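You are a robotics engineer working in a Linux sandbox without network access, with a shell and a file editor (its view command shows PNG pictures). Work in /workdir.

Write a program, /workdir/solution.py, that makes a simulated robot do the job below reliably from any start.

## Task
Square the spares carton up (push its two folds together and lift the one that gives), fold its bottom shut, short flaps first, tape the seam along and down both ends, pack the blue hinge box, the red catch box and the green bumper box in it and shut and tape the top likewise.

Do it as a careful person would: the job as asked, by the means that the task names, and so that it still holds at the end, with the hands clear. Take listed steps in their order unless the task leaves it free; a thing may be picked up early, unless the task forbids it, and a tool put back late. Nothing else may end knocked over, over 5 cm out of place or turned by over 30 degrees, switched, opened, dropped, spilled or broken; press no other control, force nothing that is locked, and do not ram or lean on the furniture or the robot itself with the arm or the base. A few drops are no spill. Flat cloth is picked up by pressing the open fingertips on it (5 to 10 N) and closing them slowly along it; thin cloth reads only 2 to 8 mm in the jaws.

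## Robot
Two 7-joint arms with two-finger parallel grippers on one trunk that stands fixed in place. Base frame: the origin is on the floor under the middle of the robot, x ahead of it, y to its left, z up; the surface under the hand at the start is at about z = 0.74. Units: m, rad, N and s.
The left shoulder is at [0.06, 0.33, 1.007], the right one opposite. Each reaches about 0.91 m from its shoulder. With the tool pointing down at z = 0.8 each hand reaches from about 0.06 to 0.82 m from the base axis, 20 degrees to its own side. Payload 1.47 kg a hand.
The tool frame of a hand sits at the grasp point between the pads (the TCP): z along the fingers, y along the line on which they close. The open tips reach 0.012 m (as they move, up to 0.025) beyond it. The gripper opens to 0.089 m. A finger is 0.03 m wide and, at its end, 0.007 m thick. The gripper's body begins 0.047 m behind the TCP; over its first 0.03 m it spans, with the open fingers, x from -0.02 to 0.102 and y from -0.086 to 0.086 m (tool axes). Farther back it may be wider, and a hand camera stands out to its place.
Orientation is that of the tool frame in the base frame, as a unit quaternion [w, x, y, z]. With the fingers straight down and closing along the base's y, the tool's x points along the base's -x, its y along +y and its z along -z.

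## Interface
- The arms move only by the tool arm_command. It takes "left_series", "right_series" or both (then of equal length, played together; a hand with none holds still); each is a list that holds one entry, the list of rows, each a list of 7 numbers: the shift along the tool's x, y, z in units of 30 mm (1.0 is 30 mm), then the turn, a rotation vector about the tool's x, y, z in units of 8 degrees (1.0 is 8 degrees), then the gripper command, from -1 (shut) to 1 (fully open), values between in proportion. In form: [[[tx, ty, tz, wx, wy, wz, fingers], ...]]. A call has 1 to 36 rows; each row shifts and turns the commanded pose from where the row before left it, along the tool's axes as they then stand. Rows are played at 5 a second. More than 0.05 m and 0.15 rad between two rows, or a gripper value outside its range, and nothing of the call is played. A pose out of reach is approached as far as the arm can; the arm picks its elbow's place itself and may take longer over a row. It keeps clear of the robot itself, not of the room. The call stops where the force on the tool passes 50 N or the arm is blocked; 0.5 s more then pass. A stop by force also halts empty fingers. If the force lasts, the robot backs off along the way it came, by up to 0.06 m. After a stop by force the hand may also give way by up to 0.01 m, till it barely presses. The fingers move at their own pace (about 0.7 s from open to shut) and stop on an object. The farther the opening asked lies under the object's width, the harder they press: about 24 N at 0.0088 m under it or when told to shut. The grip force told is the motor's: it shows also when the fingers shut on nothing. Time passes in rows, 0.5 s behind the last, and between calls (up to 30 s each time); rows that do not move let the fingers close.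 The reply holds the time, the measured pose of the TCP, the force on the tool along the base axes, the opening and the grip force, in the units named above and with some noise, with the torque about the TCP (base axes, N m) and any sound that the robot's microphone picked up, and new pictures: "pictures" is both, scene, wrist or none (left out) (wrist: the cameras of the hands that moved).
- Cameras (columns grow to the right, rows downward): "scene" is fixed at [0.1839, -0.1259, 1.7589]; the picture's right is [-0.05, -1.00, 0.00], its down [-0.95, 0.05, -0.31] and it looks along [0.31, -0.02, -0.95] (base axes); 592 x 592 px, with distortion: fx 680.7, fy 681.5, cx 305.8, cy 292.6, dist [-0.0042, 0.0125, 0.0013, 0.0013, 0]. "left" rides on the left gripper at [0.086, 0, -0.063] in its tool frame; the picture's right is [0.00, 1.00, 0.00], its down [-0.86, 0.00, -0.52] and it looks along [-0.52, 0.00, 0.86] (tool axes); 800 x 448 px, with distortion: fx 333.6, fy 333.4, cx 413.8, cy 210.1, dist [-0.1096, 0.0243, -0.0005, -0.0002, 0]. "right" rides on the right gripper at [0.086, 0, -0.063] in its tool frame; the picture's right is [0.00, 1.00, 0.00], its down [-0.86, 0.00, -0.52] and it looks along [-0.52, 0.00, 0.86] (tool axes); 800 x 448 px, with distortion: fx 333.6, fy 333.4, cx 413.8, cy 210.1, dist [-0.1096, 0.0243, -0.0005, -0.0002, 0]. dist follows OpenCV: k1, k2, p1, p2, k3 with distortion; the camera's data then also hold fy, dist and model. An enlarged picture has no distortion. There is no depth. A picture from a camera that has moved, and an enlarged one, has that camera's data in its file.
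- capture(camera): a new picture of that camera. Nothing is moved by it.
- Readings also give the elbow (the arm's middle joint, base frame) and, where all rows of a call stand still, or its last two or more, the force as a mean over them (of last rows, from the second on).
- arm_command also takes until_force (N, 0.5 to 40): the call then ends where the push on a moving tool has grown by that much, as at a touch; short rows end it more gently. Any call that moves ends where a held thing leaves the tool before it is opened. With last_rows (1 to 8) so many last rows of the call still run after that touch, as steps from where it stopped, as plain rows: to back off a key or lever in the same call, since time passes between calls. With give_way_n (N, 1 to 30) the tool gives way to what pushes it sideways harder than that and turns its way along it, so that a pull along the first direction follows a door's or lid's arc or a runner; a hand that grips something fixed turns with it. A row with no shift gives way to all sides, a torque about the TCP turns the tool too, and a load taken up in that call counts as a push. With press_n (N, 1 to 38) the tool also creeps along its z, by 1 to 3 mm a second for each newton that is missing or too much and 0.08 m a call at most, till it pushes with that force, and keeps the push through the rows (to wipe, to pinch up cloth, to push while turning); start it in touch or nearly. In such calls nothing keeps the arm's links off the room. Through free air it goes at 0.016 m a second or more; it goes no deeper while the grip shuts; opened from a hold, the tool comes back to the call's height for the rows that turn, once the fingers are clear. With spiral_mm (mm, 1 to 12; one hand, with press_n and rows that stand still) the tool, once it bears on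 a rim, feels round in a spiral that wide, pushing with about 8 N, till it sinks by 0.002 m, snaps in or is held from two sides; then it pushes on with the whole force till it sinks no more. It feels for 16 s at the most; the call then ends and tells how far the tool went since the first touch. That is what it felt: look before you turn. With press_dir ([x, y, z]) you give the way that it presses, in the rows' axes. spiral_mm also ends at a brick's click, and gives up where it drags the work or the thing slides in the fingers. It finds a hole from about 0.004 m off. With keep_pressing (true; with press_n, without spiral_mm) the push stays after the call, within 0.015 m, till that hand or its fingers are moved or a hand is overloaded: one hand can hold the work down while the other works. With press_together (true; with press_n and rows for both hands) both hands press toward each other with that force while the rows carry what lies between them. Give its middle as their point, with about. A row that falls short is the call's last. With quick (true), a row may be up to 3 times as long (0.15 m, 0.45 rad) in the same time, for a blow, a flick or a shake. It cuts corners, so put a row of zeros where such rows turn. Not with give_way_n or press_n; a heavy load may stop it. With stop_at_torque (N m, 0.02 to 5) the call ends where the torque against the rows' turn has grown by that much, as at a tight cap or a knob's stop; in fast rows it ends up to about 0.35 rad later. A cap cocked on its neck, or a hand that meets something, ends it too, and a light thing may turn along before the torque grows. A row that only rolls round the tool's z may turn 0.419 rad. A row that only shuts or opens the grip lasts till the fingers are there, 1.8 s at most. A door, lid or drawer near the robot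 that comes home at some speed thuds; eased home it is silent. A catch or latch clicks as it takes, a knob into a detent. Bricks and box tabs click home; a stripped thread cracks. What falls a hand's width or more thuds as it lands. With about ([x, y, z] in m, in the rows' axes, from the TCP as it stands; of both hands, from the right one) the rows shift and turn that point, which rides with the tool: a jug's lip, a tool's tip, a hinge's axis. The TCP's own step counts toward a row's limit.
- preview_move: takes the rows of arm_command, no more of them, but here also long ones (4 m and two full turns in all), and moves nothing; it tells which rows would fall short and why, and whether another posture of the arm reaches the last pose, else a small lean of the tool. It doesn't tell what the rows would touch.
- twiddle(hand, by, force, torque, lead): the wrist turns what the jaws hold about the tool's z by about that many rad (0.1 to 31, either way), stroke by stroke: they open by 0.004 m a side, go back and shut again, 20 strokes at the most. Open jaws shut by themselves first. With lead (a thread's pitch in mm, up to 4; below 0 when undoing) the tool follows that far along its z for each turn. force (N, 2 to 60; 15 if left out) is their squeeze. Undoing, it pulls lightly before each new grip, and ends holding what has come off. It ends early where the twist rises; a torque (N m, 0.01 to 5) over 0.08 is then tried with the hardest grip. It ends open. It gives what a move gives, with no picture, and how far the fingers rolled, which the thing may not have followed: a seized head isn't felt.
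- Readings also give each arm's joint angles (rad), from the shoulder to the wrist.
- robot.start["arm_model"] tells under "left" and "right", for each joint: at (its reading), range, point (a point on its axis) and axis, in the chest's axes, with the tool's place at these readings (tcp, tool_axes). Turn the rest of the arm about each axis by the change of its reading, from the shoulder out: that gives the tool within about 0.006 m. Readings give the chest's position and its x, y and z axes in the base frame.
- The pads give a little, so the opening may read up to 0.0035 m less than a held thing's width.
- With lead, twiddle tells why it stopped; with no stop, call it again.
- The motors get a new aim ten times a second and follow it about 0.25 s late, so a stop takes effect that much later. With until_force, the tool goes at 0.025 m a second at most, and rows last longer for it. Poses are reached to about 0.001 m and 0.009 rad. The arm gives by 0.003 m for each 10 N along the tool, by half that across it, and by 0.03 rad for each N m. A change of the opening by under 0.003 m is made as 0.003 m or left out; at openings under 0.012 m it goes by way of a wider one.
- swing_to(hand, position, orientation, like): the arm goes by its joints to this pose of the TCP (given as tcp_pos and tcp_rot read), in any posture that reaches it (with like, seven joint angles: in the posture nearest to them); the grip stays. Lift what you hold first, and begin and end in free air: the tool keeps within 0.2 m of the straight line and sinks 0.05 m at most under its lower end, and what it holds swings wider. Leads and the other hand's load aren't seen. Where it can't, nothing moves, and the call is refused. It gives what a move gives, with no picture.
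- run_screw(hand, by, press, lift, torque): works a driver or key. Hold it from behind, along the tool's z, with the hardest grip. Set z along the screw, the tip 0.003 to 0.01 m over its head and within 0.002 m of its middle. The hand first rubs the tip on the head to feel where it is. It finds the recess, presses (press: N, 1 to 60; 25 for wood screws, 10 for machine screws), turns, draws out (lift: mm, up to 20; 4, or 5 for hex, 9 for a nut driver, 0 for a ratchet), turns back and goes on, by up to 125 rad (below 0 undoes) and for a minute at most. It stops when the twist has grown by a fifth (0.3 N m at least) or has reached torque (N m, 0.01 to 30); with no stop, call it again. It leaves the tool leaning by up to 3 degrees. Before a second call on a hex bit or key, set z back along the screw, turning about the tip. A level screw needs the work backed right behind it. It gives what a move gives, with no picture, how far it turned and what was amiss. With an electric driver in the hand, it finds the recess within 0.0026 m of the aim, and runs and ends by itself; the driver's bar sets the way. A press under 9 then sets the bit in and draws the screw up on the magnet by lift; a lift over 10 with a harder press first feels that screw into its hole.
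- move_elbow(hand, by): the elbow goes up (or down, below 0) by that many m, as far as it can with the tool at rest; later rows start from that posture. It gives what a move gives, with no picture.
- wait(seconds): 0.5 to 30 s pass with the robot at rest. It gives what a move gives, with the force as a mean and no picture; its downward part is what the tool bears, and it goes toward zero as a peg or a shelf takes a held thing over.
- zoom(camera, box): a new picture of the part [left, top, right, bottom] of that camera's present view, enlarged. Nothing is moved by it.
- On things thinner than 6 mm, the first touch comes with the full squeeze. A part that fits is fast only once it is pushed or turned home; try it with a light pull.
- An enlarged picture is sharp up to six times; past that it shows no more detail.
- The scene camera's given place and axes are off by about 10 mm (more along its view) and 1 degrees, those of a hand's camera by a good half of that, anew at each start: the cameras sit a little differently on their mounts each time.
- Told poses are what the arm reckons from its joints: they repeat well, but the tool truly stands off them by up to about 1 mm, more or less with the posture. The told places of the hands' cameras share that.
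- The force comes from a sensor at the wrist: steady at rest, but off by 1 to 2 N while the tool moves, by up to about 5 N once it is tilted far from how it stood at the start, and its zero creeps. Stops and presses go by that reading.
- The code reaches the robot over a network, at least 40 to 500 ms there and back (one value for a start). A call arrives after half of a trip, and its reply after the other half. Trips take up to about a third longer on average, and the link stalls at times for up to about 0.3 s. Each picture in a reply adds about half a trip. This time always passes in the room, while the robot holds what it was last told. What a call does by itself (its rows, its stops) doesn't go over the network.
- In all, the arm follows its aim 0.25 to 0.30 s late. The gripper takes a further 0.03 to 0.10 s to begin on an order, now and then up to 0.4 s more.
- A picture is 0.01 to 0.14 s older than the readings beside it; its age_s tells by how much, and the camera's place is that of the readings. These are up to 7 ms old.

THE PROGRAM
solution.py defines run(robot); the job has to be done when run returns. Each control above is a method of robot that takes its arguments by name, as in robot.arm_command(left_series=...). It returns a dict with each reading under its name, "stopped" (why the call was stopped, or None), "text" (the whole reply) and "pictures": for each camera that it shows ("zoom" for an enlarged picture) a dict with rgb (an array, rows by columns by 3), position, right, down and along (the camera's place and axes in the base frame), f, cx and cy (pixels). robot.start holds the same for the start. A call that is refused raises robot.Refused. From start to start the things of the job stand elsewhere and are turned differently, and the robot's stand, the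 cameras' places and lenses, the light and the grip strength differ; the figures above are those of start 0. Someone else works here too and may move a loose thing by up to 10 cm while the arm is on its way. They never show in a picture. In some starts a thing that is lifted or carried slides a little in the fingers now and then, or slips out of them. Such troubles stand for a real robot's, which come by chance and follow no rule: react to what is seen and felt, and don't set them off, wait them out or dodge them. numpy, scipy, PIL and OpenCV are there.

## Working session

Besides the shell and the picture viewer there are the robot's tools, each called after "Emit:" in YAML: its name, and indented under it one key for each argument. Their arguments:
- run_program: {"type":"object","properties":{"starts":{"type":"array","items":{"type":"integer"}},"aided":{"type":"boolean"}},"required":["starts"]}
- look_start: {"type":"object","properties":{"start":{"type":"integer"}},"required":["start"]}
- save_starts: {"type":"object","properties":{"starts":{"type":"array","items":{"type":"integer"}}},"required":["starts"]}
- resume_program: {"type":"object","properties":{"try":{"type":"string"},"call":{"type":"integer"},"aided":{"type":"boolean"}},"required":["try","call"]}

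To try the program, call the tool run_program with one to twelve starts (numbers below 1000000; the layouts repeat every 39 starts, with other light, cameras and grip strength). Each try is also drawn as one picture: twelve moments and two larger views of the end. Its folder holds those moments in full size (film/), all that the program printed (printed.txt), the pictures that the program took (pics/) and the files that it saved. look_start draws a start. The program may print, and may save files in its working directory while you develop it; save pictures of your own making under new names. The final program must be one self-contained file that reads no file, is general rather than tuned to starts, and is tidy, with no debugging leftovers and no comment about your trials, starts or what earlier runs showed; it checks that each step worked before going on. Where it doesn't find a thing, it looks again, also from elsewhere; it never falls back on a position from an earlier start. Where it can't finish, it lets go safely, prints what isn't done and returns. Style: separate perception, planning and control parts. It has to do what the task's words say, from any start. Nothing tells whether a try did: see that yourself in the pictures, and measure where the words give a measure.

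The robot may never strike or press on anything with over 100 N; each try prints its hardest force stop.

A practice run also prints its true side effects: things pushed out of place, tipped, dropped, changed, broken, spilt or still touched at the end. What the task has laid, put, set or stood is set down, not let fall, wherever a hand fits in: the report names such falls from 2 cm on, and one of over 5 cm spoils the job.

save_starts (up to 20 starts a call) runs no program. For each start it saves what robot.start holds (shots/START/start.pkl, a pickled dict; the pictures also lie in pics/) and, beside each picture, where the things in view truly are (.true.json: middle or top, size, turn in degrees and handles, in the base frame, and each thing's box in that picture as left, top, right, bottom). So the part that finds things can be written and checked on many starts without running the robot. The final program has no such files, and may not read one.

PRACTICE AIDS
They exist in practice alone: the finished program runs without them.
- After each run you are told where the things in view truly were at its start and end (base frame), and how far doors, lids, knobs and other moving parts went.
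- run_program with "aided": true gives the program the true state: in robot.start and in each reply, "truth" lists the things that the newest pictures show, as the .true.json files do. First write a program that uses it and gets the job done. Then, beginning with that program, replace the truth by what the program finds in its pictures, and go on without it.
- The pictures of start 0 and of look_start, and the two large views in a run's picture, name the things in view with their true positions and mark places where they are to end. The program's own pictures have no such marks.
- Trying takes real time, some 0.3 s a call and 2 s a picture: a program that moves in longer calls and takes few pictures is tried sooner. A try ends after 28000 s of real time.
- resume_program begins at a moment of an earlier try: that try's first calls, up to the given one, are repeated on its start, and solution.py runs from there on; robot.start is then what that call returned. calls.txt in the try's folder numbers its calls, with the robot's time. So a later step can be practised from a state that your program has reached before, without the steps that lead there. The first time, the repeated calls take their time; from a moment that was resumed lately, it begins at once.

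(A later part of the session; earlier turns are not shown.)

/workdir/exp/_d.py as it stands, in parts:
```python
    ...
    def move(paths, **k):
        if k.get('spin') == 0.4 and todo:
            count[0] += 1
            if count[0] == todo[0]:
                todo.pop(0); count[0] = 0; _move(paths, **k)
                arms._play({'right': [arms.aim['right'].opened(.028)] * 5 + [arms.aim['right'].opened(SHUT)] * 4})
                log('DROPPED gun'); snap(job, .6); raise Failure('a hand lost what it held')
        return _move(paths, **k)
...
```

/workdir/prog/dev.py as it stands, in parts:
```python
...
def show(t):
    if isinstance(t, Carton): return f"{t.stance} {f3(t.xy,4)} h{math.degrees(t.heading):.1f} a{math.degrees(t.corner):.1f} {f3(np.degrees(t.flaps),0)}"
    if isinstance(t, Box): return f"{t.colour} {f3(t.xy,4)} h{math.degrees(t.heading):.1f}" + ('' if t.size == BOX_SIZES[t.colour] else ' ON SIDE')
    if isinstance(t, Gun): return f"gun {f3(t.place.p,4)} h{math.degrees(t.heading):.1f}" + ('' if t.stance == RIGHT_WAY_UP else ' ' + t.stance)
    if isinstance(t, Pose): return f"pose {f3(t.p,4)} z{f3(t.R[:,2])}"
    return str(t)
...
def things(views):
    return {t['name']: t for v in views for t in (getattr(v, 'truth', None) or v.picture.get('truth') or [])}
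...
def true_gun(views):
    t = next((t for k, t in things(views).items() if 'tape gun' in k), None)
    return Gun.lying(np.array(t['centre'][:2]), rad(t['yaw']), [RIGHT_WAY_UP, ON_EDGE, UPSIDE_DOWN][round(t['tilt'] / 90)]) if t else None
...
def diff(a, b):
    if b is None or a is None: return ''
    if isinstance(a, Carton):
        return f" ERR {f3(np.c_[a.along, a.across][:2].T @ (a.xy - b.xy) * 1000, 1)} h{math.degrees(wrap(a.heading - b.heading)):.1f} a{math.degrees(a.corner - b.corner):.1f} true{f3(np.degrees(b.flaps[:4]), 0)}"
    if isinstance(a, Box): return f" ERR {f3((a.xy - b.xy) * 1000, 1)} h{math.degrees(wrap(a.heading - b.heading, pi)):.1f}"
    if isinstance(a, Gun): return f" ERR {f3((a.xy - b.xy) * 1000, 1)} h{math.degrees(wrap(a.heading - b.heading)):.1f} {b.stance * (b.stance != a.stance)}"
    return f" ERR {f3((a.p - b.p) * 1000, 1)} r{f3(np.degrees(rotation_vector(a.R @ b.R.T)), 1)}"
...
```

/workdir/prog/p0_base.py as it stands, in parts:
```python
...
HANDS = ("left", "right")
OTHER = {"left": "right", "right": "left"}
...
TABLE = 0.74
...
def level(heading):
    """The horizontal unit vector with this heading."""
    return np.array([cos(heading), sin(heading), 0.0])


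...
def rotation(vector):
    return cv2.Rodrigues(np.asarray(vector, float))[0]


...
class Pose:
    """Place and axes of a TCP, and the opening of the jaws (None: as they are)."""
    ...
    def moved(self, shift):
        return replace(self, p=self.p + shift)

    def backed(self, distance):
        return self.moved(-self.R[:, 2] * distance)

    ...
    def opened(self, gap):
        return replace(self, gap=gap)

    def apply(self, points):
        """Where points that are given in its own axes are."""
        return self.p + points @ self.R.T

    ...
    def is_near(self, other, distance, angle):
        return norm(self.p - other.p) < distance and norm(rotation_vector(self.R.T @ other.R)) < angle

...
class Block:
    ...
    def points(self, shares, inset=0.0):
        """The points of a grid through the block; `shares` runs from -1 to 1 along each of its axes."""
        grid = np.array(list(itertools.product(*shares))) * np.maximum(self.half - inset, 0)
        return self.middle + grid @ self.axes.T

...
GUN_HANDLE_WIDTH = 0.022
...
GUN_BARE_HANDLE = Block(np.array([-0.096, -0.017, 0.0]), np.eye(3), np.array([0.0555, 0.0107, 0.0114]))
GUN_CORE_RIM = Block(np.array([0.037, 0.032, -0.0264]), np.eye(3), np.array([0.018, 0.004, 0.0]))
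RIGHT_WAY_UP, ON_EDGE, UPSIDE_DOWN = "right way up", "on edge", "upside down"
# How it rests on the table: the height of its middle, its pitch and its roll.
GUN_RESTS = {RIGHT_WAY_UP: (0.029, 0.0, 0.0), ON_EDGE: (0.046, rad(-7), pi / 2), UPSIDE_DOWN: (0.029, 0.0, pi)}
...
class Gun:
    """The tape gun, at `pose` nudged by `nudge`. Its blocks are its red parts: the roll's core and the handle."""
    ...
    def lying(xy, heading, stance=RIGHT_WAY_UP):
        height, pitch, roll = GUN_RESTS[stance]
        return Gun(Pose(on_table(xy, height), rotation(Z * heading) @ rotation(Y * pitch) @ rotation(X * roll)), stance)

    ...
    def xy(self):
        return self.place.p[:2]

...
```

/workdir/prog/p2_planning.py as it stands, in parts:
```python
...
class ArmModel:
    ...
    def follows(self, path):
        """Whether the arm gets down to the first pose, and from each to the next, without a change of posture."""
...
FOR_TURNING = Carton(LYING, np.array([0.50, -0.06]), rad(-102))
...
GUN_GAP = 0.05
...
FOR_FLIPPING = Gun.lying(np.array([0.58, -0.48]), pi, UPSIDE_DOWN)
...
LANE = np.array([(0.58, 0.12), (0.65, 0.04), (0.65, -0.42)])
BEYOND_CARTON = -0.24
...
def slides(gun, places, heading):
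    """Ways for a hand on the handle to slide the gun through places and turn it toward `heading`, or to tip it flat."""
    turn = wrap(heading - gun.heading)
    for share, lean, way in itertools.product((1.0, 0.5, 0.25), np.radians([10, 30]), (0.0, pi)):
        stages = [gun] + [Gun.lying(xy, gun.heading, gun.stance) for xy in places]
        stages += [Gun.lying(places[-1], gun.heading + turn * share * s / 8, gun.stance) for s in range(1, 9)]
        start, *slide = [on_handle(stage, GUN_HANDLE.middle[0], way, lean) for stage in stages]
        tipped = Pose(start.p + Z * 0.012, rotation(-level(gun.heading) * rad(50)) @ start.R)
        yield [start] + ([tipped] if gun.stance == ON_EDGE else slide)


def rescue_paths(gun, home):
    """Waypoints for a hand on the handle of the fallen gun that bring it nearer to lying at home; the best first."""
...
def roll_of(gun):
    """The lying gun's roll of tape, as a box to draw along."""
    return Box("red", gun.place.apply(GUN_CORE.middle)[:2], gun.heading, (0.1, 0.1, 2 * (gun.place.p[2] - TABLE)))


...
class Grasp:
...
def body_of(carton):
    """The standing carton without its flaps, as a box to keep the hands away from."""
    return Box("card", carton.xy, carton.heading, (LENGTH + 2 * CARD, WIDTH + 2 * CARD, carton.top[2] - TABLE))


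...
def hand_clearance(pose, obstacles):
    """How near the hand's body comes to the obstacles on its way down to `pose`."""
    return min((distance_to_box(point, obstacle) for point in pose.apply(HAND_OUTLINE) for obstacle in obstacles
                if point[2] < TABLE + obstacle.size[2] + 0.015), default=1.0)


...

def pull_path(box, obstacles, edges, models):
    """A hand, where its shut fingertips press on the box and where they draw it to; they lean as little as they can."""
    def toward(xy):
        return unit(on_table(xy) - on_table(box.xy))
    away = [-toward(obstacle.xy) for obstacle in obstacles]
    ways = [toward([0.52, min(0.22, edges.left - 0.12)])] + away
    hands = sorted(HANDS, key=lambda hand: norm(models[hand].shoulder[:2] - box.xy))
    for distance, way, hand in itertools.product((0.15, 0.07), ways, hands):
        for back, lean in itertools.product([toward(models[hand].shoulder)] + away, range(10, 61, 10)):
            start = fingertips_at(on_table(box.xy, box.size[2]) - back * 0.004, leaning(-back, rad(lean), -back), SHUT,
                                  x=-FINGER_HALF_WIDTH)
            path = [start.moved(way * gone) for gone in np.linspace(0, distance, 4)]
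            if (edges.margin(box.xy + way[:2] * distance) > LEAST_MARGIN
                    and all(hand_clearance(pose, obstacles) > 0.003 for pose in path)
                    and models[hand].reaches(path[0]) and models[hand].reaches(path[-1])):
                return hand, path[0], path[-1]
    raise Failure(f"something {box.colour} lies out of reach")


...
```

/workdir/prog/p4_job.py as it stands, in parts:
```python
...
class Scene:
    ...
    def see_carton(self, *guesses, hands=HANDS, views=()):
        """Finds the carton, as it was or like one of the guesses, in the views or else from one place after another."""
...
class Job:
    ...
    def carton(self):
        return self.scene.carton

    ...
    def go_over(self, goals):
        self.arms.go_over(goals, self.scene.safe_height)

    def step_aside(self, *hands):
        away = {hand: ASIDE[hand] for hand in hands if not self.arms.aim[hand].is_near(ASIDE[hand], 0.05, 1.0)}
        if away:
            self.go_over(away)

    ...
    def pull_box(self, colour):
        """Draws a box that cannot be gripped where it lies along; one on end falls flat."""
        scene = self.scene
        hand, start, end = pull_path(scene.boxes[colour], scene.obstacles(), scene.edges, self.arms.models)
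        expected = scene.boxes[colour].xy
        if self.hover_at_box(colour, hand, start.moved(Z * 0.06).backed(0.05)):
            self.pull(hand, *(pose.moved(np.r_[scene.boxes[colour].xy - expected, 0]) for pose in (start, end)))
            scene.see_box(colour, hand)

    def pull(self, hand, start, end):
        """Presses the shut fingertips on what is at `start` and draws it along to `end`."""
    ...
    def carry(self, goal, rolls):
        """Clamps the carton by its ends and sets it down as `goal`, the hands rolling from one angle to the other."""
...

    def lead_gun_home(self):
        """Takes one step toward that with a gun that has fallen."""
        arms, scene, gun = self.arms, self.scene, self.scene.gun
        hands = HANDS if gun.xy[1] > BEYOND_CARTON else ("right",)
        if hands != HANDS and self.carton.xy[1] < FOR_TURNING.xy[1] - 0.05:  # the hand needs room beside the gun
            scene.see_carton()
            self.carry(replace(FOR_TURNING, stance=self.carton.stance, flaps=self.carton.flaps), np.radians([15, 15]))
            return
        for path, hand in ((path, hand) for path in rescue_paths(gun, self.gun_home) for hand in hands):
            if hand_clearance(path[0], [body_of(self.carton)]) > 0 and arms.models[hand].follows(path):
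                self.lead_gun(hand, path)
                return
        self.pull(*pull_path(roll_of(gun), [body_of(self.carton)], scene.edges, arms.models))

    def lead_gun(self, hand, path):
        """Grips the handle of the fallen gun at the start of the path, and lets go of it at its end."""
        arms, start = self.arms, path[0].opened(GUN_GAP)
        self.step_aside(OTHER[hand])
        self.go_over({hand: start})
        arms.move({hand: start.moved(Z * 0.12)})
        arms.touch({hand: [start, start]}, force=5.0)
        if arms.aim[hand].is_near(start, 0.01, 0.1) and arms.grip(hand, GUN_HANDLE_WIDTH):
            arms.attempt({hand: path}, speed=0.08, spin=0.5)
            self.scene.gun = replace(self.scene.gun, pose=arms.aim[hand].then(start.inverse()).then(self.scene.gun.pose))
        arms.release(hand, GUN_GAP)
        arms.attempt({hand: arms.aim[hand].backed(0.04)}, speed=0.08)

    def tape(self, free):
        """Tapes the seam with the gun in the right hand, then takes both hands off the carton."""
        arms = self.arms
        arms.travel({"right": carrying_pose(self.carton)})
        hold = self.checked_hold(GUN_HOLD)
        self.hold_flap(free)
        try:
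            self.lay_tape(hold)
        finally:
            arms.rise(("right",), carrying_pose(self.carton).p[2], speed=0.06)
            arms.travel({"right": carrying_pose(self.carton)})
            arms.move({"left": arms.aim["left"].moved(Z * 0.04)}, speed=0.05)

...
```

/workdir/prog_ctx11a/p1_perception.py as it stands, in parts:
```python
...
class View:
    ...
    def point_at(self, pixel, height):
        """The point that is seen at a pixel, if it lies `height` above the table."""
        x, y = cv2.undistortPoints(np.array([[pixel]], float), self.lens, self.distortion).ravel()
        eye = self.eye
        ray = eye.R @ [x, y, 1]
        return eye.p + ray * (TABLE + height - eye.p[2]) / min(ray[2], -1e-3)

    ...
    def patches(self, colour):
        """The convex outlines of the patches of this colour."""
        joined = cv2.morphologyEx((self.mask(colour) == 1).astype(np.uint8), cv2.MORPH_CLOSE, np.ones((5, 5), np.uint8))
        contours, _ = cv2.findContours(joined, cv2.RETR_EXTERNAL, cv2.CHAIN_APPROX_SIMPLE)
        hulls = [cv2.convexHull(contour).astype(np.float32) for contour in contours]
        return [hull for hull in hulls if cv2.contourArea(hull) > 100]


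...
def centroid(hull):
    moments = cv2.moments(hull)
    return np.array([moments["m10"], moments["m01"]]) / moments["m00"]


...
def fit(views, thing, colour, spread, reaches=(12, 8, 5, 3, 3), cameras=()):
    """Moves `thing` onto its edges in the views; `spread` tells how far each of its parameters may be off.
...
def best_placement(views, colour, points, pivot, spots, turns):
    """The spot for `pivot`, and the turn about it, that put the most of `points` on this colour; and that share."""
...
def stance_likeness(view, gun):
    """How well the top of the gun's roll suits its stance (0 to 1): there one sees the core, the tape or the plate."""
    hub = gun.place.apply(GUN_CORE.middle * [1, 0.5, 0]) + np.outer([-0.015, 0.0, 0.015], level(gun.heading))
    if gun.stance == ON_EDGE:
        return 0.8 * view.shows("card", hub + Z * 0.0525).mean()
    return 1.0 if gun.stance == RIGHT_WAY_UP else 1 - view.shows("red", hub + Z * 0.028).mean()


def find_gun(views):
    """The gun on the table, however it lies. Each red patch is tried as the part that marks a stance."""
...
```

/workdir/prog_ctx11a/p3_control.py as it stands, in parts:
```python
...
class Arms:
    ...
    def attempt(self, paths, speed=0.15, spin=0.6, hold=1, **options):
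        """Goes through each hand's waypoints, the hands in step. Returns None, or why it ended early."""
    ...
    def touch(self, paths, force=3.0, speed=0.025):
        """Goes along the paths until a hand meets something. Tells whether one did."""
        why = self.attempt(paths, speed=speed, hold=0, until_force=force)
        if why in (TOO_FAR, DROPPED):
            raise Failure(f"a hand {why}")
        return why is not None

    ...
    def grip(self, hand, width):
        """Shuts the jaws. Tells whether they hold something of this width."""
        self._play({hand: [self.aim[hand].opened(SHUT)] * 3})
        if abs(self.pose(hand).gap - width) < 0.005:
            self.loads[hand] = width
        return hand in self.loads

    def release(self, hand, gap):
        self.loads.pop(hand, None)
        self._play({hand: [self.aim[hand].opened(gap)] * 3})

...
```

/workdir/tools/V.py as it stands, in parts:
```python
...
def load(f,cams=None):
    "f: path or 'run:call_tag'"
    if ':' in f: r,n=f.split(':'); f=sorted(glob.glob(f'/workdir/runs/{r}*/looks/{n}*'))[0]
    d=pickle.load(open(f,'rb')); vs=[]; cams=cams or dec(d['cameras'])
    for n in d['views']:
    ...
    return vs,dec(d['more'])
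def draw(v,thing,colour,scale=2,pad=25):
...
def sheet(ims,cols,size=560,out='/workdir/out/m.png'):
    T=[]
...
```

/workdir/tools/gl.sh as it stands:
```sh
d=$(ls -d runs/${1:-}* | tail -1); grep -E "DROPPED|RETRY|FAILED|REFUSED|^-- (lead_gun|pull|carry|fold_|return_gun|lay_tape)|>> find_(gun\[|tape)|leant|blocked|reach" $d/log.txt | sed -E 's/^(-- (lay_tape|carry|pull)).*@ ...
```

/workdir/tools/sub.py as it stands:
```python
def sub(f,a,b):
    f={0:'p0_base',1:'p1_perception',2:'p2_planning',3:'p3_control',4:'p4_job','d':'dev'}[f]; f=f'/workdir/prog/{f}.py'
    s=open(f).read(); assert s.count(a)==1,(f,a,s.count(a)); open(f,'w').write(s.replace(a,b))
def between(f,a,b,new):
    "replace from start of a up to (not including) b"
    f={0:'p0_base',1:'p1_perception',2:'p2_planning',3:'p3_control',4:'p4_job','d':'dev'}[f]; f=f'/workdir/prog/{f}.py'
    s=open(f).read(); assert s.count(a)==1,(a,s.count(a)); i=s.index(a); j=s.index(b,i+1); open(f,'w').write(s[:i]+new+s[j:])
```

```bash
cd /workdir; sh tools/gl.sh
```

```text
-- carry @95
-- fold_short_flaps @112
-- fold_long_flaps @121
  >> find_gun[1] gun (0.6871,-0.5174) h7.1 s=0.78 ERR (1.1,-2.4) h2.1 
-- lay_tape @150
DROPPED gun
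!!!! RETRY Failure('a hand lost what it held') seal>tape>lay_tape>go>move
-- return_gun @157
  >> find_gun[2] gun (0.5170,0.2204) h-108.1 s=0.83 ERR (-0.0,-0.6) h-0.1 
  >> find_gun[1] gun (0.5177,0.2208) h-108.8 s=0.75 ERR (0.7,-0.2) h-0.8 
-- lead_gun_home @168
-- lead_gun left @168
  >> find_gun[1] gun (0.5177,0.2206) h-108.9 s=0.75 ERR (0.7,-0.4) h-0.9 
-- lead_gun_home @178
-- lead_gun left @178
  >> find_gun[1] gun (0.5179,0.2208) h-109.0 s=0.76 ERR (0.9,-0.2) h-1.0 
-- lead_gun_home @188
-- lead_gun left @188
  >> find_gun[1] gun (0.5180,0.2205) h-108.5 s=0.87 ERR (-0.0,-0.5) h0.5 
-- lead_gun_home @198
-- lead_gun left @198
  >> find_gun[1] gun (0.5181,0.2206) h-108.5 s=0.87 ERR (0.1,-0.4) h0.5 
-- lead_gun_home @208
-- lead_gun left @208
  >> find_gun[1] gun (0.5189,0.2204) h-109.7 s=0.76 ERR (0.9,-0.6) h-0.7 
-- lead_gun_home @218
-- lead_gun left @218
  >> find_gun[1] gun (0.5180,0.2205) h-108.5 s=0.86 ERR (0.0,-0.5) h0.5 
-- lead_gun_home @228
-- lead_gun left @228
  >> find_gun[1] gun (0.5189,0.2203) h-109.7 s=0.75 ERR (0.9,-0.7) h-0.7 
-- lead_gun_home @238
-- lead_gun left @238
  >> find_gun[1] gun (0.5180,0.2206) h-108.5 s=0.87 ERR (-0.0,-0.4) h0.5 
-- lead_gun_home @248
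-- lead_gun left @248
  >> find_gun[1] gun (0.5182,0.2204) h-108.5 s=0.88 ERR (0.2,-0.6) h0.5 
-- lead_gun_home @258
-- lead_gun left @258
  >> find_gun[1] gun (0.5190,0.2204) h-109.7 s=0.75 ERR (1.0,-0.6) h-0.7 
-- lead_gun_home @268
-- lead_gun left @268
  >> find_gun[1] gun (0.5183,0.2206) h-108.5 s=0.87 ERR (0.3,-0.4) h0.5 
-- lead_gun_home @278
-- lead_gun left @278
  >> find_gun[1] gun (0.5189,0.2206) h-109.7 s=0.75 ERR (0.9,-0.4) h-0.7 
-- lead_gun_home @288
-- lead_gun left @288
  >> find_gun[1] gun (0.5179,0.2205) h-108.5 s=0.88 ERR (-0.1,-0.5) h0.5 
-- lead_gun_home @298
-- lead_gun left @298
  >> find_gun[1] gun (0.5181,0.2205) h-108.5 s=0.88 ERR (0.1,-0.5) h0.5 
-- lead_gun_home @308
-- lead_gun left @308
  >> find_gun[1] gun (0.5794,0.1211) h-90.1 s=0.93 ERR (0.4,-0.9) h-0.1 
-- lead_gun_home @320
-- lead_gun right @320
-- return_gun @337
  >> find_gun[2] gun (0.6503,-0.4184) h-90.2 s=0.95 ERR (0.3,0.6) h-0.2 
  >> find_gun[1] gun (0.6502,-0.4192) h-89.9 s=0.92 ERR (0.2,-0.2) h0.1 
-- lead_gun_home @347
-- carry @351
  >> find_gun[1] gun (0.6504,-0.4190) h-89.8 s=0.93 ERR (0.4,0.0) h0.2 
-- lead_gun_home @367
-- lead_gun right @367
  >> find_gun[1] gun (0.5817,-0.4795) h7.5 s=0.94 ERR (1.7,-0.5) h0.5 
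-- lead_gun_home @379
-- lead_gun right @379
  >> find_gun[1] gun (0.6874,-0.5172) h7.1 s=0.94 ERR (1.4,-1.2) h0.1 
-- carry @391
-- fold_long_flaps @410
  >> find_gun[1] gun (0.6872,-0.5174) h6.9 s=0.94 ERR (1.2,-1.4) h-0.1 
-- lay_tape @437
DROPPED gun
!!!! RETRY Failure('a hand lost what it held') seal>tape>lay_tape>go>move
-- return_gun @452
  >> find_gun[2] gun (0.7467,0.2518) h-132.6 s=0.26 ERR (-18.3,154.8) h21.4 on edge
  >> find_gun[2] gun (0.7414,0.1734) h74.8 s=0.23 ERR (-23.6,76.4) h-131.2 on edge
  >> find_gun[2] gun (0.7462,0.2303) h-171.9 s=0.23
  >> find_gun[1] gun (0.7553,0.0988,0.7863) h-164.8 on edge s=0.19 ERR (-9.7,1.8) h-10.8 
  >> find_gun[1] gun (0.9413,0.1560,0.7864) h16.8 on edge s=0.14 ERR (176.3,59.0) h170.8 
  >> find_gun[1] gun (0.7680,0.2350) h118.7 s=0.09 ERR (3.0,138.0) h-87.3 on edge
  >> find_gun[1] gun (0.7336,0.2292) h110.7 s=0.13
-- return_gun @482
  >> find_gun[2] gun (0.7602,0.1966) h129.3 s=0.25 ERR (-4.8,99.6) h-76.7 on edge
  >> find_gun[2] gun (0.7399,0.1724) h72.2 s=0.26 ERR (-25.1,75.4) h-133.8 on edge
  >> find_gun[2] gun (0.7457,0.2324) h-170.0 s=0.23
  >> find_gun[1] gun (0.7043,0.2801) h-40.9 s=0.17 ERR (-60.7,183.1) h113.1 on edge
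  >> find_gun[1] gun (0.9416,0.1552,0.7864) h16.6 on edge s=0.14 ERR (176.6,58.2) h170.6 
  >> find_gun[1] gun (0.7704,0.2405) h125.4 s=0.10 ERR (5.4,143.5) h-80.6 on edge
  >> find_gun[1] gun (0.7350,0.2285) h111.7 s=0.14
!!!! RETRY Failure('the tape gun was nowhere to be seen') seal>return_gun>see_gun>search
-- return_gun @506
  >> find_gun[2] gun (0.7599,0.1962) h128.4 s=0.24 ERR (-5.1,99.2) h-77.6 on edge
  >> find_gun[2] gun (0.7403,0.1724) h72.8 s=0.27 ERR (-24.7,75.4) h-133.2 on edge
  >> find_gun[2] gun (0.7413,0.1934) h127.7 s=0.23
  >> find_gun[1] gun (0.7039,0.2781) h-38.0 s=0.17 ERR (-61.1,181.1) h116.0 on edge
  >> find_gun[1] gun (0.9409,0.1583,0.7864) h17.8 on edge s=0.13 ERR (175.9,61.3) h171.8 
  >> find_gun[1] gun (0.7703,0.2428) h125.6 s=0.11 ERR (5.3,145.8) h-80.4 on edge
  >> find_gun[1] gun (0.7484,0.2441) h145.9 s=0.19
-- return_gun @535
  >> find_gun[2] gun (0.7603,0.1971) h129.3 s=0.24 ERR (-4.7,100.1) h-76.7 on edge
  >> find_gun[2] gun (0.7408,0.1719) h74.0 s=0.22 ERR (-24.2,74.9) h-132.0 on edge
  >> find_gun[2] gun (0.7429,0.1952) h131.1 s=0.23
!!!! RETRY Failure('the tape gun was nowhere to be seen') seal>return_gun>search
-- return_gun @548
  >> find_gun[2] gun (0.7599,0.1971) h129.7 s=0.24 ERR (-5.1,100.1) h-76.3 on edge
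  >> find_gun[2] gun (0.7395,0.1730) h72.1 s=0.25 ERR (-25.5,76.0) h-133.9 on edge
  >> find_gun[2] gun (0.7465,0.2297) h-173.4 s=0.22
-- return_gun @568
  >> find_gun[2] gun (0.7604,0.1968) h129.4 s=0.24 ERR (-4.6,99.8) h-76.6 on edge
  >> find_gun[2] gun (0.7393,0.1734) h72.0 s=0.26 ERR (-25.7,76.4) h-134.0 on edge
  >> find_gun[2] gun (0.7459,0.2295) h-173.3 s=0.22
  >> find_gun[1] gun (0.7043,0.2820) h-41.7 s=0.17 ERR (-60.7,185.0) h112.3 on edge
  >> find_gun[1] gun (0.9407,0.1563,0.7863) h16.5 on edge s=0.13 ERR (175.7,59.3) h170.5 
  >> find_gun[1] gun (0.7667,0.2303) h115.2 s=0.09 ERR (1.7,133.3) h-90.8 on edge
  >> find_gun[1] gun (0.7393,0.2365) h121.6 s=0.14
!!!! RETRY Failure('the tape gun was nowhere to be seen') seal>return_gun>see_gun>search
-- return_gun @592
  >> find_gun[2] gun (0.7611,0.1982) h132.1 s=0.24 ERR (-3.9,101.2) h-73.9 on edge
  >> find_gun[2] gun (0.7395,0.1752) h72.1 s=0.27 ERR (-25.5,78.2) h-133.9 on edge
  >> find_gun[2] gun (0.7459,0.2312) h-171.3 s=0.23
  >> find_gun[1] gun (0.7054,0.2836) h-44.7 s=0.18 ERR (-59.6,186.6) h109.3 on edge
  >> find_gun[1] gun (0.9408,0.1586,0.7864) h18.0 on edge s=0.13 ERR (175.8,61.6) h172.0 
  >> find_gun[1] gun (0.7702,0.2426) h125.6 s=0.10 ERR (5.2,145.6) h-80.4 on edge
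  >> find_gun[1] gun (0.7467,0.2468) h145.4 s=0.14
-- return_gun @621
  >> find_gun[2] gun (0.7597,0.1960) h128.3 s=0.24 ERR (-5.3,99.0) h-77.7 on edge
  >> find_gun[2] gun (0.7395,0.1786) h72.1 s=0.28 ERR (-25.5,81.6) h-133.9 on edge
  >> find_gun[2] gun (0.7417,0.2373) h-159.7 s=0.22
  >> find_gun[1] gun (0.7039,0.2809) h-39.7 s=0.17 ERR (-61.1,183.9) h114.3 on edge
  >> find_gun[1] gun (0.9416,0.1560,0.7864) h17.1 on edge s=0.14 ERR (176.6,59.0) h171.1 
  >> find_gun[1] gun (0.7673,0.2316) h116.6 s=0.09 ERR (2.3,134.6) h-89.4 on edge
  >> find_gun[1] gun (0.7476,0.2730) h-174.8 s=0.15
!!!! RETRY Failure('the tape gun was nowhere to be seen') seal>return_gun>see_gun>search
-- return_gun @645
  >> find_gun[2] gun (0.7595,0.1963) h128.3 s=0.24 ERR (-5.5,99.3) h-77.7 on edge
  >> find_gun[2] gun (0.7390,0.1747) h72.3 s=0.28 ERR (-26.0,77.7) h-133.7 on edge
  >> find_gun[2] gun (0.7463,0.2297) h-173.9 s=0.22
  >> find_gun[1] gun (0.7053,0.2846) h-45.0 s=0.18 ERR (-59.7,187.6) h109.0 on edge
  >> find_gun[1] gun (0.9414,0.1564,0.7864) h17.2 on edge s=0.14 ERR (176.4,59.4) h171.2 
  >> find_gun[1] gun (0.7658,0.2342) h114.3 s=0.09 ERR (0.8,137.2) h-91.7 on edge
  >> find_gun[1] gun (0.7415,0.2753) h-175.7 s=0.09
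FAILED Failure('the tape gun was nowhere to be seen') in experiment>seal>return_gun>see_gun>search
```

```bash
cd /workdir; grep -A11 "^-- lead_gun left @168" runs/087_start120/log.txt | cut -c1-160; cat > /tmp/t2.py <<'E'
exec(open('/workdir/tools/V.py').read())
fs=sorted(glob.glob('runs/087*/looks/*find_gun_[0-9]*'))
a=[f for f in fs if '/0168' in f][0]; b=[f for f in fs if int(f.split('/')[-1][:4])>462][1]
print(a,b); ims=[]
for f in (a,b):
    vs,m=load(f); ims.append(vs[0].raw['rgb'][...,::-1]); print([t for k,t in things(vs).items() if 'gun' in k])
cv2.imwrite('out/m.png',np.vstack(ims))
E
python3 /tmp/t2.py; sed -i 's/| cut -c1-130/| cut -c1-130 | awk "{k=\\$0; sub(\/@.*\/,\\"\\",k); if (k ~ \/lead_gun_home\/) next; print}" | head -${2:-70}/' tools/gl.sh
```

```text
-- lead_gun left @168
[169] 413s x2 |l F(0.4,1.2,0.6)
[170] 418s x20 |l F(0.5,0.2,0.1)
[171] 420s x7 |l F(0.6,-0.1,0.4)
[172] 425s x25 |l F(0.2,0.3,0.4) e(-1,0,25) !! stopped in row 21 (left hand): touch
[173] 426s x3 |l F(0.3,0.3,0.5)
[174] 428s x4 |l F(0.4,-0.1,0.2)
[175] 429s x6 |l F(0.5,-0.0,0.0) e(2,-1,-1)
[176] 434s x20 |l F(0.5,1.0,0.7) e(1,-1,-1)
[177] 435s x3 |l F(0.4,0.9,0.7)
  >> find_gun[1] gun (0.5177,0.2206,0.7690) h-108.9 s=0.75 ERR (0.7,-0.4) h-0.9  0.7s
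-- lead_gun_home @178
runs/087_start120/looks/0168_find_gun_21.pkl runs/087_start120/looks/0469_find_gun_106.pkl
[{'name': 'red tape gun', 'centre': [0.517, 0.221, 0.769], 'size': [0.307, 0.125, 0.058], 'yaw': -108.0, 'tilt': 0, 'foot_top_z': [0.74, 0.798], 'handles': [[0.529, 0.316, 0.769]]}]
[{'name': 'red tape gun', 'centre': [0.765, 0.097, 0.789], 'size': [0.307, 0.125, 0.058], 'yaw': -154.0, 'tilt': 90, 'foot_top_z': [0.676, 0.903], 'handles': [[0.849, 0.137, 0.772]]}]
```

View /workdir/out/m.png

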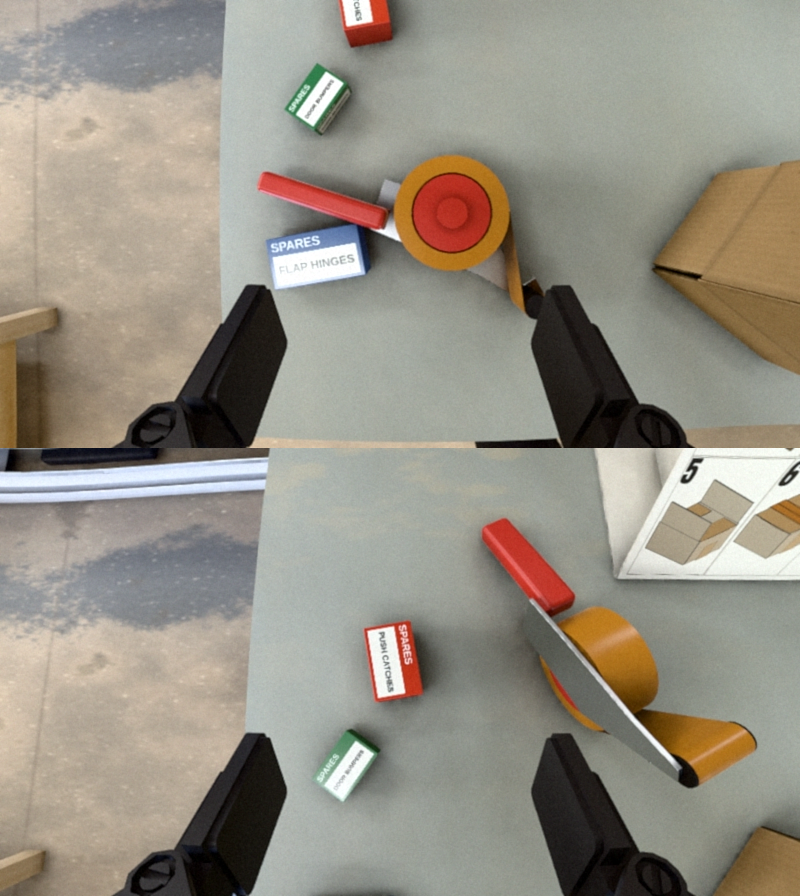

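```bash
cd /workdir; grep -n "ON_EDGE" prog/*.py | cut -c1-170; python3 - <<'E'
exec(open('/workdir/tools/sub.py').read())
s=open('/workdir/prog/p0_base.py').read(); i=s.index('RIGHT_WAY_UP, ON_EDGE'); print(s[i:i+420])
E
```

```text
prog/dev.py:69:    return Gun.lying(np.array(t['centre'][:2]), rad(t['yaw']), [RIGHT_WAY_UP, ON_EDGE, UPSIDE_DOWN][round(t['tilt'] / 90)]) if t else None
prog/p0_base.py:284:RIGHT_WAY_UP, ON_EDGE, UPSIDE_DOWN = "right way up", "on edge", "upside down"
prog/p0_base.py:286:GUN_RESTS = {RIGHT_WAY_UP: (0.029, 0.0, 0.0), ON_EDGE: (0.046, rad(-7), pi / 2), UPSIDE_DOWN: (0.029, 0.0, pi)}
prog/p1_perception.py:406:    if gun.stance == ON_EDGE:
prog/p1_perception.py:414:    marks = {RIGHT_WAY_UP: GUN_CORE.middle + [level(a) * 0.03 for a in np.arange(0, 2 * pi, pi / 5)], ON_EDGE: handle,
prog/p2_planning.py:347:        yield [start] + ([tipped] if gun.stance == ON_EDGE else slide)
RIGHT_WAY_UP, ON_EDGE, UPSIDE_DOWN = "right way up", "on edge", "upside down"
# How it rests on the table: the height of its middle, its pitch and its roll.
GUN_RESTS = {RIGHT_WAY_UP: (0.029, 0.0, 0.0), ON_EDGE: (0.046, rad(-7), pi / 2), UPSIDE_DOWN: (0.029, 0.0, pi)}


@dataclass(frozen=True)
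class Gun:
    """The tape gun, at `pose` nudged by `nudge`. Its blocks are its red parts: the roll's core and the handle."""
```

```bash
cd /workdir; python3 - <<'E'
exec(open('/workdir/tools/sub.py').read())
sub(0,'''RIGHT_WAY_UP, ON_EDGE, UPSIDE_DOWN = "right way up", "on edge", "upside down"''','''RIGHT_WAY_UP, ROLLER_DOWN, ROLLER_UP, UPSIDE_DOWN = "right way up", "roller down", "roller up", "upside down"
ON_EDGE = (ROLLER_DOWN, ROLLER_UP)''')
sub(0,'''ON_EDGE: (0.046, rad(-7), pi / 2), UPSIDE_DOWN: (0.029, 0.0, pi)}''','''UPSIDE_DOWN: (0.029, 0.0, pi),
             ROLLER_DOWN: (0.046, rad(-7), pi / 2), ROLLER_UP: (0.049, rad(-21), -pi / 2)}''')
sub(1,'if gun.stance == ON_EDGE:','if gun.stance in ON_EDGE:')
sub(1,''' ON_EDGE: handle,
             UPSIDE_DOWN: GUN_CORE_RIM.points([np.linspace(-1, 1, 5), (-1, 1), (0,)])}''','''
             UPSIDE_DOWN: GUN_CORE_RIM.points([np.linspace(-1, 1, 5), (-1, 1), (0,)]), **dict.fromkeys(ON_EDGE, handle)}''')
sub(2,'''        tipped = Pose(start.p + Z * 0.012, rotation(-level(gun.heading) * rad(50)) @ start.R)
        yield [start] + ([tipped] if gun.stance == ON_EDGE else slide)''','''        tipped = Pose(start.p + Z * 0.012, rotation(level(gun.heading) * -0.55 * GUN_RESTS[gun.stance][2]) @ start.R)
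        yield [start] + ([tipped] if gun.stance in ON_EDGE else slide)''')
sub('d','[RIGHT_WAY_UP, ON_EDGE, UPSIDE_DOWN]','[RIGHT_WAY_UP, ROLLER_UP if t["handles"][0][2] > .765 else ROLLER_DOWN, UPSIDE_DOWN]')
sub(2,'def pull_path(box, obstacles, edges, models):','def pull_path(box, goal, obstacles, edges, models):')
sub(2,'ways = [toward([0.52, min(0.22, edges.left - 0.12)])] + away','ways = [toward(goal)] + away')
sub(4,'''        hand, start, end = pull_path(scene.boxes[colour], scene.obstacles(), scene.edges, self.arms.models)
''','''        goal = (0.52, min(0.22, scene.edges.left - 0.12))
        hand, start, end = pull_path(scene.boxes[colour], goal, scene.obstacles(), scene.edges, self.arms.models)
''')
between(4,'    def lead_gun_home(self):','    def tape(self, free):','''    def lead_gun_home(self):
        """Takes one step toward that with a gun that has fallen; where its handle cannot be had, by its roll."""
        models, scene, gun = self.arms.models, self.scene, self.scene.gun
        hands, goal = (HANDS, LANE[0]) if gun.xy[1] > BEYOND_CARTON else (("right",), FOR_FLIPPING.xy)
        if hands != HANDS and self.carton.xy[1] < FOR_TURNING.xy[1] - 0.05:  # the hand needs room beside the gun
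            scene.see_carton()
            self.carry(replace(FOR_TURNING, stance=self.carton.stance, flaps=self.carton.flaps), np.radians([15, 15]))
            return
        obstacles = [body_of(self.carton)]
        way = next(((hand, path) for path in rescue_paths(gun, self.gun_home) for hand in hands
                    if hand_clearance(path[0], obstacles) > 0 and models[hand].follows(path)), None)
        if not (way and self.lead_gun(*way)):
            self.pull(*pull_path(roll_of(gun), goal, obstacles, scene.edges, models))

    def lead_gun(self, hand, path):
        """Grips the gun's handle at the start of the path, and lets go at its end. Tells whether it got hold of it."""
        arms, start = self.arms, path[0].opened(GUN_GAP)
        self.step_aside(OTHER[hand])
        self.go_over({hand: start})
        arms.move({hand: start.moved(Z * 0.12)})
        arms.touch({hand: [start, start]}, force=5.0)
        held = arms.aim[hand].is_near(start, 0.01, 0.1) and arms.grip(hand, GUN_HANDLE_WIDTH)
        if held:
            arms.attempt({hand: path}, speed=0.08, spin=0.5)
            gun = self.scene.gun
            self.scene.gun = Gun.lying(gun.xy + (arms.aim[hand].p - start.p)[:2], gun.heading, gun.stance)
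        arms.release(hand, GUN_GAP)
        arms.attempt({hand: arms.aim[hand].backed(0.04)}, speed=0.08)
        return held

''')
E
cat tools/P.py; cat > /tmp/t3.py <<'E'
exec(open('/workdir/tools/V.py').read())
fs=[f for f in sorted(glob.glob('runs/087*/looks/*find_gun_[0-9]*')) if 450<int(f.split('/')[-1][:4])<505][:7]+sorted(glob.glob('runs/064*/looks/*find_gun_[0-9]*'))
for f in fs:
    try: vs,m=load(f)
    except Exception as e: print(f,e); continue
    t=true_gun(vs)
    if t and t.stance==RIGHT_WAY_UP: continue
    g,s=find_gun(vs); print(f[5:8],f.split('/')[-1][:4],show(g),'%.2f'%s,diff(g,t))
E
python3 /tmp/t3.py
```

```text
import glob,pickle,numpy as np,json
exec(''.join(open(f).read() for f in sorted(glob.glob('/workdir/prog/p[0-9]*.py'))))
def start(n): return pickle.load(open(f'/workdir/shots/{n}/start.pkl','rb'))
def models(n):
    s=start(n); return {h:ArmModel(s,h) for h in HANDS}
def margin(m,pose,near=None):
    "largest outward shift that is still reached, joint leeway, joints"
    best=-99
    for lw in (0.08,0.06,0.04,0.03,0.02,0.01,0,-0.01,-0.02,-0.04):
        w=pose.p-pose.R[:,2]*0.25
        j,e=m.posture(pose.moved(unit(w-m.shoulder)*lw),*([] if near is None else [near]))
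        if e<1e-3: best=lw; break
    j,e=m.posture(pose,*([] if near is None else [near]))
    return best,round(min((j-m.low).min(),(m.high-j).min()),2),np.round(j,2)
087 0459 gun (0.7467,0.2518,0.7690) h-132.6 0.26  ERR (-18.3,154.8) h21.4 roller up
087 0462 gun (0.7414,0.1734,0.7690) h74.8 0.23  ERR (-23.6,76.4) h-131.2 roller up
087 0465 gun (0.7462,0.2303,0.7690) h-171.9 0.23 
087 0469 gun (0.7553,0.0988,0.7863) h-164.8 roller down 0.19  ERR (-9.7,1.8) h-10.8 roller up
087 0472 gun (0.9413,0.1560,0.7864) h16.8 roller down 0.14  ERR (176.3,59.0) h170.8 roller up
087 0474 gun (0.7680,0.2350,0.7690) h118.7 0.09  ERR (3.0,138.0) h-87.3 roller up
087 0476 gun (0.7336,0.2292,0.7690) h110.7 0.13 
064 0318 gun (0.6139,-0.3484,0.7690) h-101.7 upside down 0.46  ERR (-1.1,-7.4) h-0.7 
064 0321 gun (0.6145,-0.3381,0.7690) h-101.1 upside down 0.81  ERR (-0.5,2.9) h-0.1 
064 0324 gun (0.6164,-0.3370,0.7690) h-101.0 upside down 0.64  ERR (1.4,4.0) h0.0 
064 0336 gun (0.5723,-0.4784,0.7690) h-178.1 upside down 0.40  ERR (-1.7,0.6) h1.9 
064 0339 gun (0.5721,-0.4783,0.7690) h-178.6 upside down 0.84  ERR (-1.9,0.7) h1.4 
064 0342 gun (0.5783,-0.4800,0.7690) h179.9 upside down 0.70  ERR (4.3,-1.0) h-0.1 
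064 0419 gun (0.7472,-0.2807,0.7690) h-102.4 upside down 0.58  ERR (-2.8,-8.7) h0.6 
064 0423 gun (0.7449,-0.2211,0.7690) h77.0 upside down 0.33  ERR (-5.1,50.9) h-180.0 
064 0426 gun (0.7493,-0.2664,0.7690) h-102.2 upside down 0.63  ERR (-0.7,5.6) h0.8 
064 0439 gun (0.5743,-0.5015,0.7863) h179.6 roller down 0.27  ERR (-4.7,-16.5) h-1.4 upside down
064 0442 gun (0.5770,-0.4837,0.7690) h-178.1 upside down 0.83  ERR (-2.0,1.3) h0.9 
064 0445 gun (0.5833,-0.4855,0.7690) h-179.9 upside down 0.69  ERR (4.3,-0.5) h-0.9 
```

```bash
cd /workdir; cat > /tmp/t4.py <<'E'
exec(open('/workdir/tools/V.py').read())
ims=[]
for n in ('0459','0462','0469'):
    vs,m=load('087:'+n+'_find_gun'); t=true_gun(vs)
    for v in vs:
        g,s=fit([v],t,'red',np.r_[.01,1e-4,.01,1e-4,.1,1e-4],(8,5,3,3))
        print(n,v.hand,show(g),'%.2f'%s,stance_likeness(v,g),diff(g,t)); ims.append(draw(v,t,'red',2,90))
sheet(ims[:6],3,420)
E
python3 /tmp/t4.py
```

```text
0459 left gun (0.7611,0.0981,0.7902) h-154.0 roller up 0.57 0.8  ERR (-3.9,1.1) h-0.0 
0459 right gun (0.7623,0.0959,0.7901) h-154.3 roller up 0.77 0.8  ERR (-2.7,-1.1) h-0.3 
0462 left gun (0.7665,0.0893,0.7898) h-149.5 roller up 0.47 0.8  ERR (1.5,-7.7) h4.5 
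0462 right gun (0.7626,0.0959,0.7900) h-154.3 roller up 0.73 0.26666668  ERR (-2.4,-1.1) h-0.3 
0469 left gun (0.7626,0.0967,0.7899) h-153.6 roller up 0.50 0.8  ERR (-2.4,-0.3) h0.4 
```

View /workdir/out/m.png

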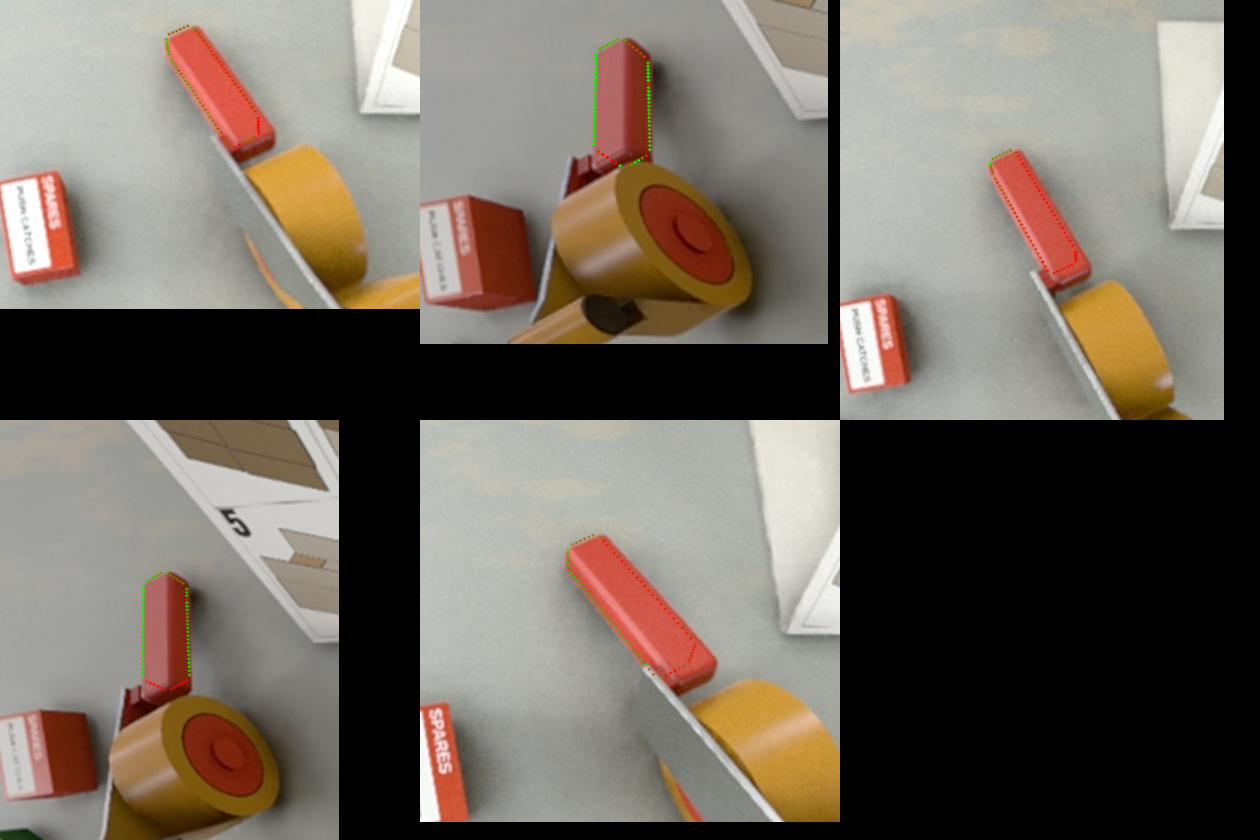

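```bash
cd /workdir; sed -n '/^def best_placement/,/^SURE/p' prog/p1_perception.py; cat > /tmp/t4.py <<'E'
exec(open('/workdir/tools/V.py').read())
for n in ('0459','0469'):
    vs,m=load('087:'+n+'_find_gun'); t=true_gun(vs)
    handle = GUN_BARE_HANDLE.points([np.linspace(-1, 1, 10), (0,), (0,)], inset=0.004)
    for view in vs:
      for half_turn in (0,180):
        stance=ROLLER_UP
        place = Gun.lying(np.zeros(2), 0.0, stance).place
        pivot, points = place.apply(handle.mean(0)), place.apply(np.vstack([handle, handle]))
        spots = np.array([view.point_at(centroid(hull), pivot[2] - TABLE)[:2] for hull in view.patches("red")])
        xy, turn, share = best_placement([view], "red", points, pivot, spots, np.radians(half_turn + np.arange(180)))
        guess = Gun.lying(xy - (rotation(Z * turn) @ pivot)[:2], turn, stance)
        g,s=fit([view],guess,'red',np.r_[.01,1e-4,.01,1e-4,.1,1e-4],(8,5,3,3))
        print(n,view.hand,show(guess),share,show(g),'%.2f'%s,stance_likeness(view,g))
E
python3 /tmp/t4.py
```

```text
def best_placement(views, colour, points, pivot, spots, turns):
    """The spot for `pivot`, and the turn about it, that put the most of `points` on this colour; and that share."""
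    shifts = np.c_[spots - pivot[:2], np.zeros(len(spots))][:, None]
    shares = np.array([np.mean([view.shows(colour, pivot + (points - pivot) @ rotation(Z * turn).T + shifts).mean(1)
                                for view in views], axis=0) for turn in turns])
    turn, spot = np.unravel_index(shares.argmax(), shares.shape)
    return spots[spot], turns[turn], shares.max()


# ======================================================================================
# Perception: the things
# ======================================================================================

SURE, CERTAIN = 0.55, 0.68  # a fit that the views bear out this well is trusted; no better one is sought
0459 left gun (0.9302,0.1692,0.7890) h23.0 roller up 1.0 gun (0.9284,0.1674,0.7881) h23.6 roller up 0.36 0.4
0459 left gun (0.7465,0.1268,0.7890) h-177.0 roller up 1.0 gun (0.7464,0.1270,0.7890) h-176.7 roller up 0.22 0.007243535
0459 right gun (0.7448,0.1607,0.7890) h170.0 roller up 1.0 gun (0.7438,0.1611,0.7894) h169.9 roller up 0.23 0.0
0459 right gun (0.7434,0.1441,0.7890) h180.0 roller up 1.0 gun (0.7468,0.1468,0.7877) h-178.4 roller up 0.28 0.0
0469 left gun (0.9250,0.1777,0.7890) h30.0 roller up 1.0 gun (0.9235,0.1767,0.7883) h30.6 roller up 0.24 0.4
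0469 left gun (0.7467,0.1215,0.7890) h-175.0 roller up 1.0 gun (0.7455,0.1204,0.7895) h-174.1 roller up 0.22 0.0
```

```bash
cd /workdir; python3 - <<'E'
exec(open('/workdir/tools/sub.py').read())
sub(1,'''    turn, spot = np.unravel_index(shares.argmax(), shares.shape)
''','''    best = np.argwhere(shares == shares.max())
    turn, spot = best[len(best) // 2]
''')
sub(1,''', **dict.fromkeys(ON_EDGE, handle)}''',''',
             **dict.fromkeys(ON_EDGE, GUN_BARE_HANDLE.points([np.linspace(-1, 1, 10), (-1, 1), (-1, 1)]))}''')
E
python3 /tmp/t3.py; cat tools/ev.py | head -30
```

```text
087 0459 gun (0.7576,0.0834,0.7896) h-149.6 roller up 0.37  ERR (-7.4,-13.6) h4.4 
087 0462 gun (0.7534,0.0856,0.7899) h-154.5 roller up 0.70  ERR (-11.6,-11.4) h-0.5 
087 0465 gun (0.7481,0.2073,0.7690) h152.7 0.24 
087 0469 gun (0.7546,0.0844,0.7901) h-153.9 roller up 0.46  ERR (-10.4,-12.6) h0.1 
087 0472 gun (0.7719,0.0797,0.7858) h-148.5 roller down 0.55  ERR (6.9,-17.3) h5.5 roller up
087 0474 gun (0.7533,0.0858,0.7900) h-154.7 roller up 0.69  ERR (-11.7,-11.2) h-0.7 
087 0476 gun (0.7468,0.2481,0.7690) h147.5 0.15 
064 0318 gun (0.6157,-0.3491,0.7690) h-100.1 upside down 0.54  ERR (0.7,-8.1) h0.9 
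064 0321 gun (0.6148,-0.3382,0.7690) h-100.9 upside down 0.81  ERR (-0.2,2.8) h0.1 
064 0324 gun (0.6165,-0.3370,0.7690) h-100.9 upside down 0.64  ERR (1.5,4.0) h0.1 
064 0336 gun (0.5723,-0.4784,0.7690) h-178.1 upside down 0.40  ERR (-1.7,0.6) h1.9 
064 0339 gun (0.5721,-0.4783,0.7690) h-178.6 upside down 0.84  ERR (-1.9,0.7) h1.4 
064 0342 gun (0.5783,-0.4801,0.7690) h179.9 upside down 0.70  ERR (4.3,-1.1) h-0.1 
064 0419 gun (0.7472,-0.2807,0.7690) h-102.4 upside down 0.58  ERR (-2.8,-8.7) h0.6 
064 0423 gun (0.7504,-0.2653,0.7690) h-102.6 upside down 0.70  ERR (0.4,6.7) h0.4 
064 0426 gun (0.7493,-0.2664,0.7690) h-102.2 upside down 0.63  ERR (-0.7,5.6) h0.8 
064 0439 gun (0.5743,-0.5000,0.7863) h177.9 roller down 0.27  ERR (-4.7,-15.0) h-3.1 upside down
064 0442 gun (0.5770,-0.4836,0.7690) h-178.2 upside down 0.83  ERR (-2.0,1.4) h0.8 
064 0445 gun (0.5833,-0.4855,0.7690) h-179.9 upside down 0.69  ERR (4.3,-0.5) h-0.9 
# ev.py run kinds [calibration run]
exec(open('/workdir/tools/V.py').read())
run=sys.argv[1]; kinds=sys.argv[2].split(','); cams,*_=calibrated(sys.argv[3] if len(sys.argv)>3 else run)
ims=[]
for f in sorted(glob.glob(f'/workdir/runs/{run}/looks/*.pkl'),key=lambda f:int(f.split('_')[-1][:-4])):
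    if not any('_'+k+'_' in f for k in kinds): continue
    tag,vs,more=load(f,cams); t0=time.time(); t=more['result']; n=os.path.basename(f)[:4]
    if tag=='carton':
        g=more['guess']; c,q=find_carton(vs,[g]); print(n,c.stance,err(c,t),'true',f3(np.degrees(t.flaps[:4]),0),'q%.2f'%q,'guess',err(g,t).split(' a')[0],'%.1fs'%(time.time()-t0)); ims+=[draw(v,c,'card') for v in vs]
    if tag=='box':
        b,q=find_box(vs,more['colour'])
        print(n,more['colour'],t and b and (f3((b.xy-t.xy)*1000,1),round(math.degrees(wrap(b.heading-t.heading,pi)),1),b.size),'q%.2f'%q,'%.1fs'%(time.time()-t0)); 
        if b: ims+=[draw(v,b,more['colour']) for v in vs]
    if tag=='gun':
        g,q=find_gun(vs)
        print(n,g and (f3((g.place.p[:2]-t['xy'])*1000,1),round(math.degrees(wrap(math.atan2(g.place.R[1,0],g.place.R[0,0])-t['heading'])),1)),'q%.2f'%q,'%.1fs'%(time.time()-t0))
        if g: ims+=[draw(v,g,'red') for v in vs]
    if tag=='hold':
        h,q=find_gun_hold(vs[0],GUN_HOLD); d=t.inverse().then(h)
        print(n,f3(h.p*1000,1),f3(t.p*1000,1),f3(np.degrees(rotation_vector(d.R)),1),'beta %.1f'%math.degrees(math.atan2(h.R[0,2],-h.R[2,2])),'q%.2f'%q); ims+=[draw(vs[0],Gun(vs[0].tool.then(h.inverse())),'red')]
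pickle.dump(ims,open('/workdir/out/ims.pkl','wb'))
if ims: sheet(ims[:24],6 if len(ims)>12 else 4,330 if len(ims)>12 else 450)
```

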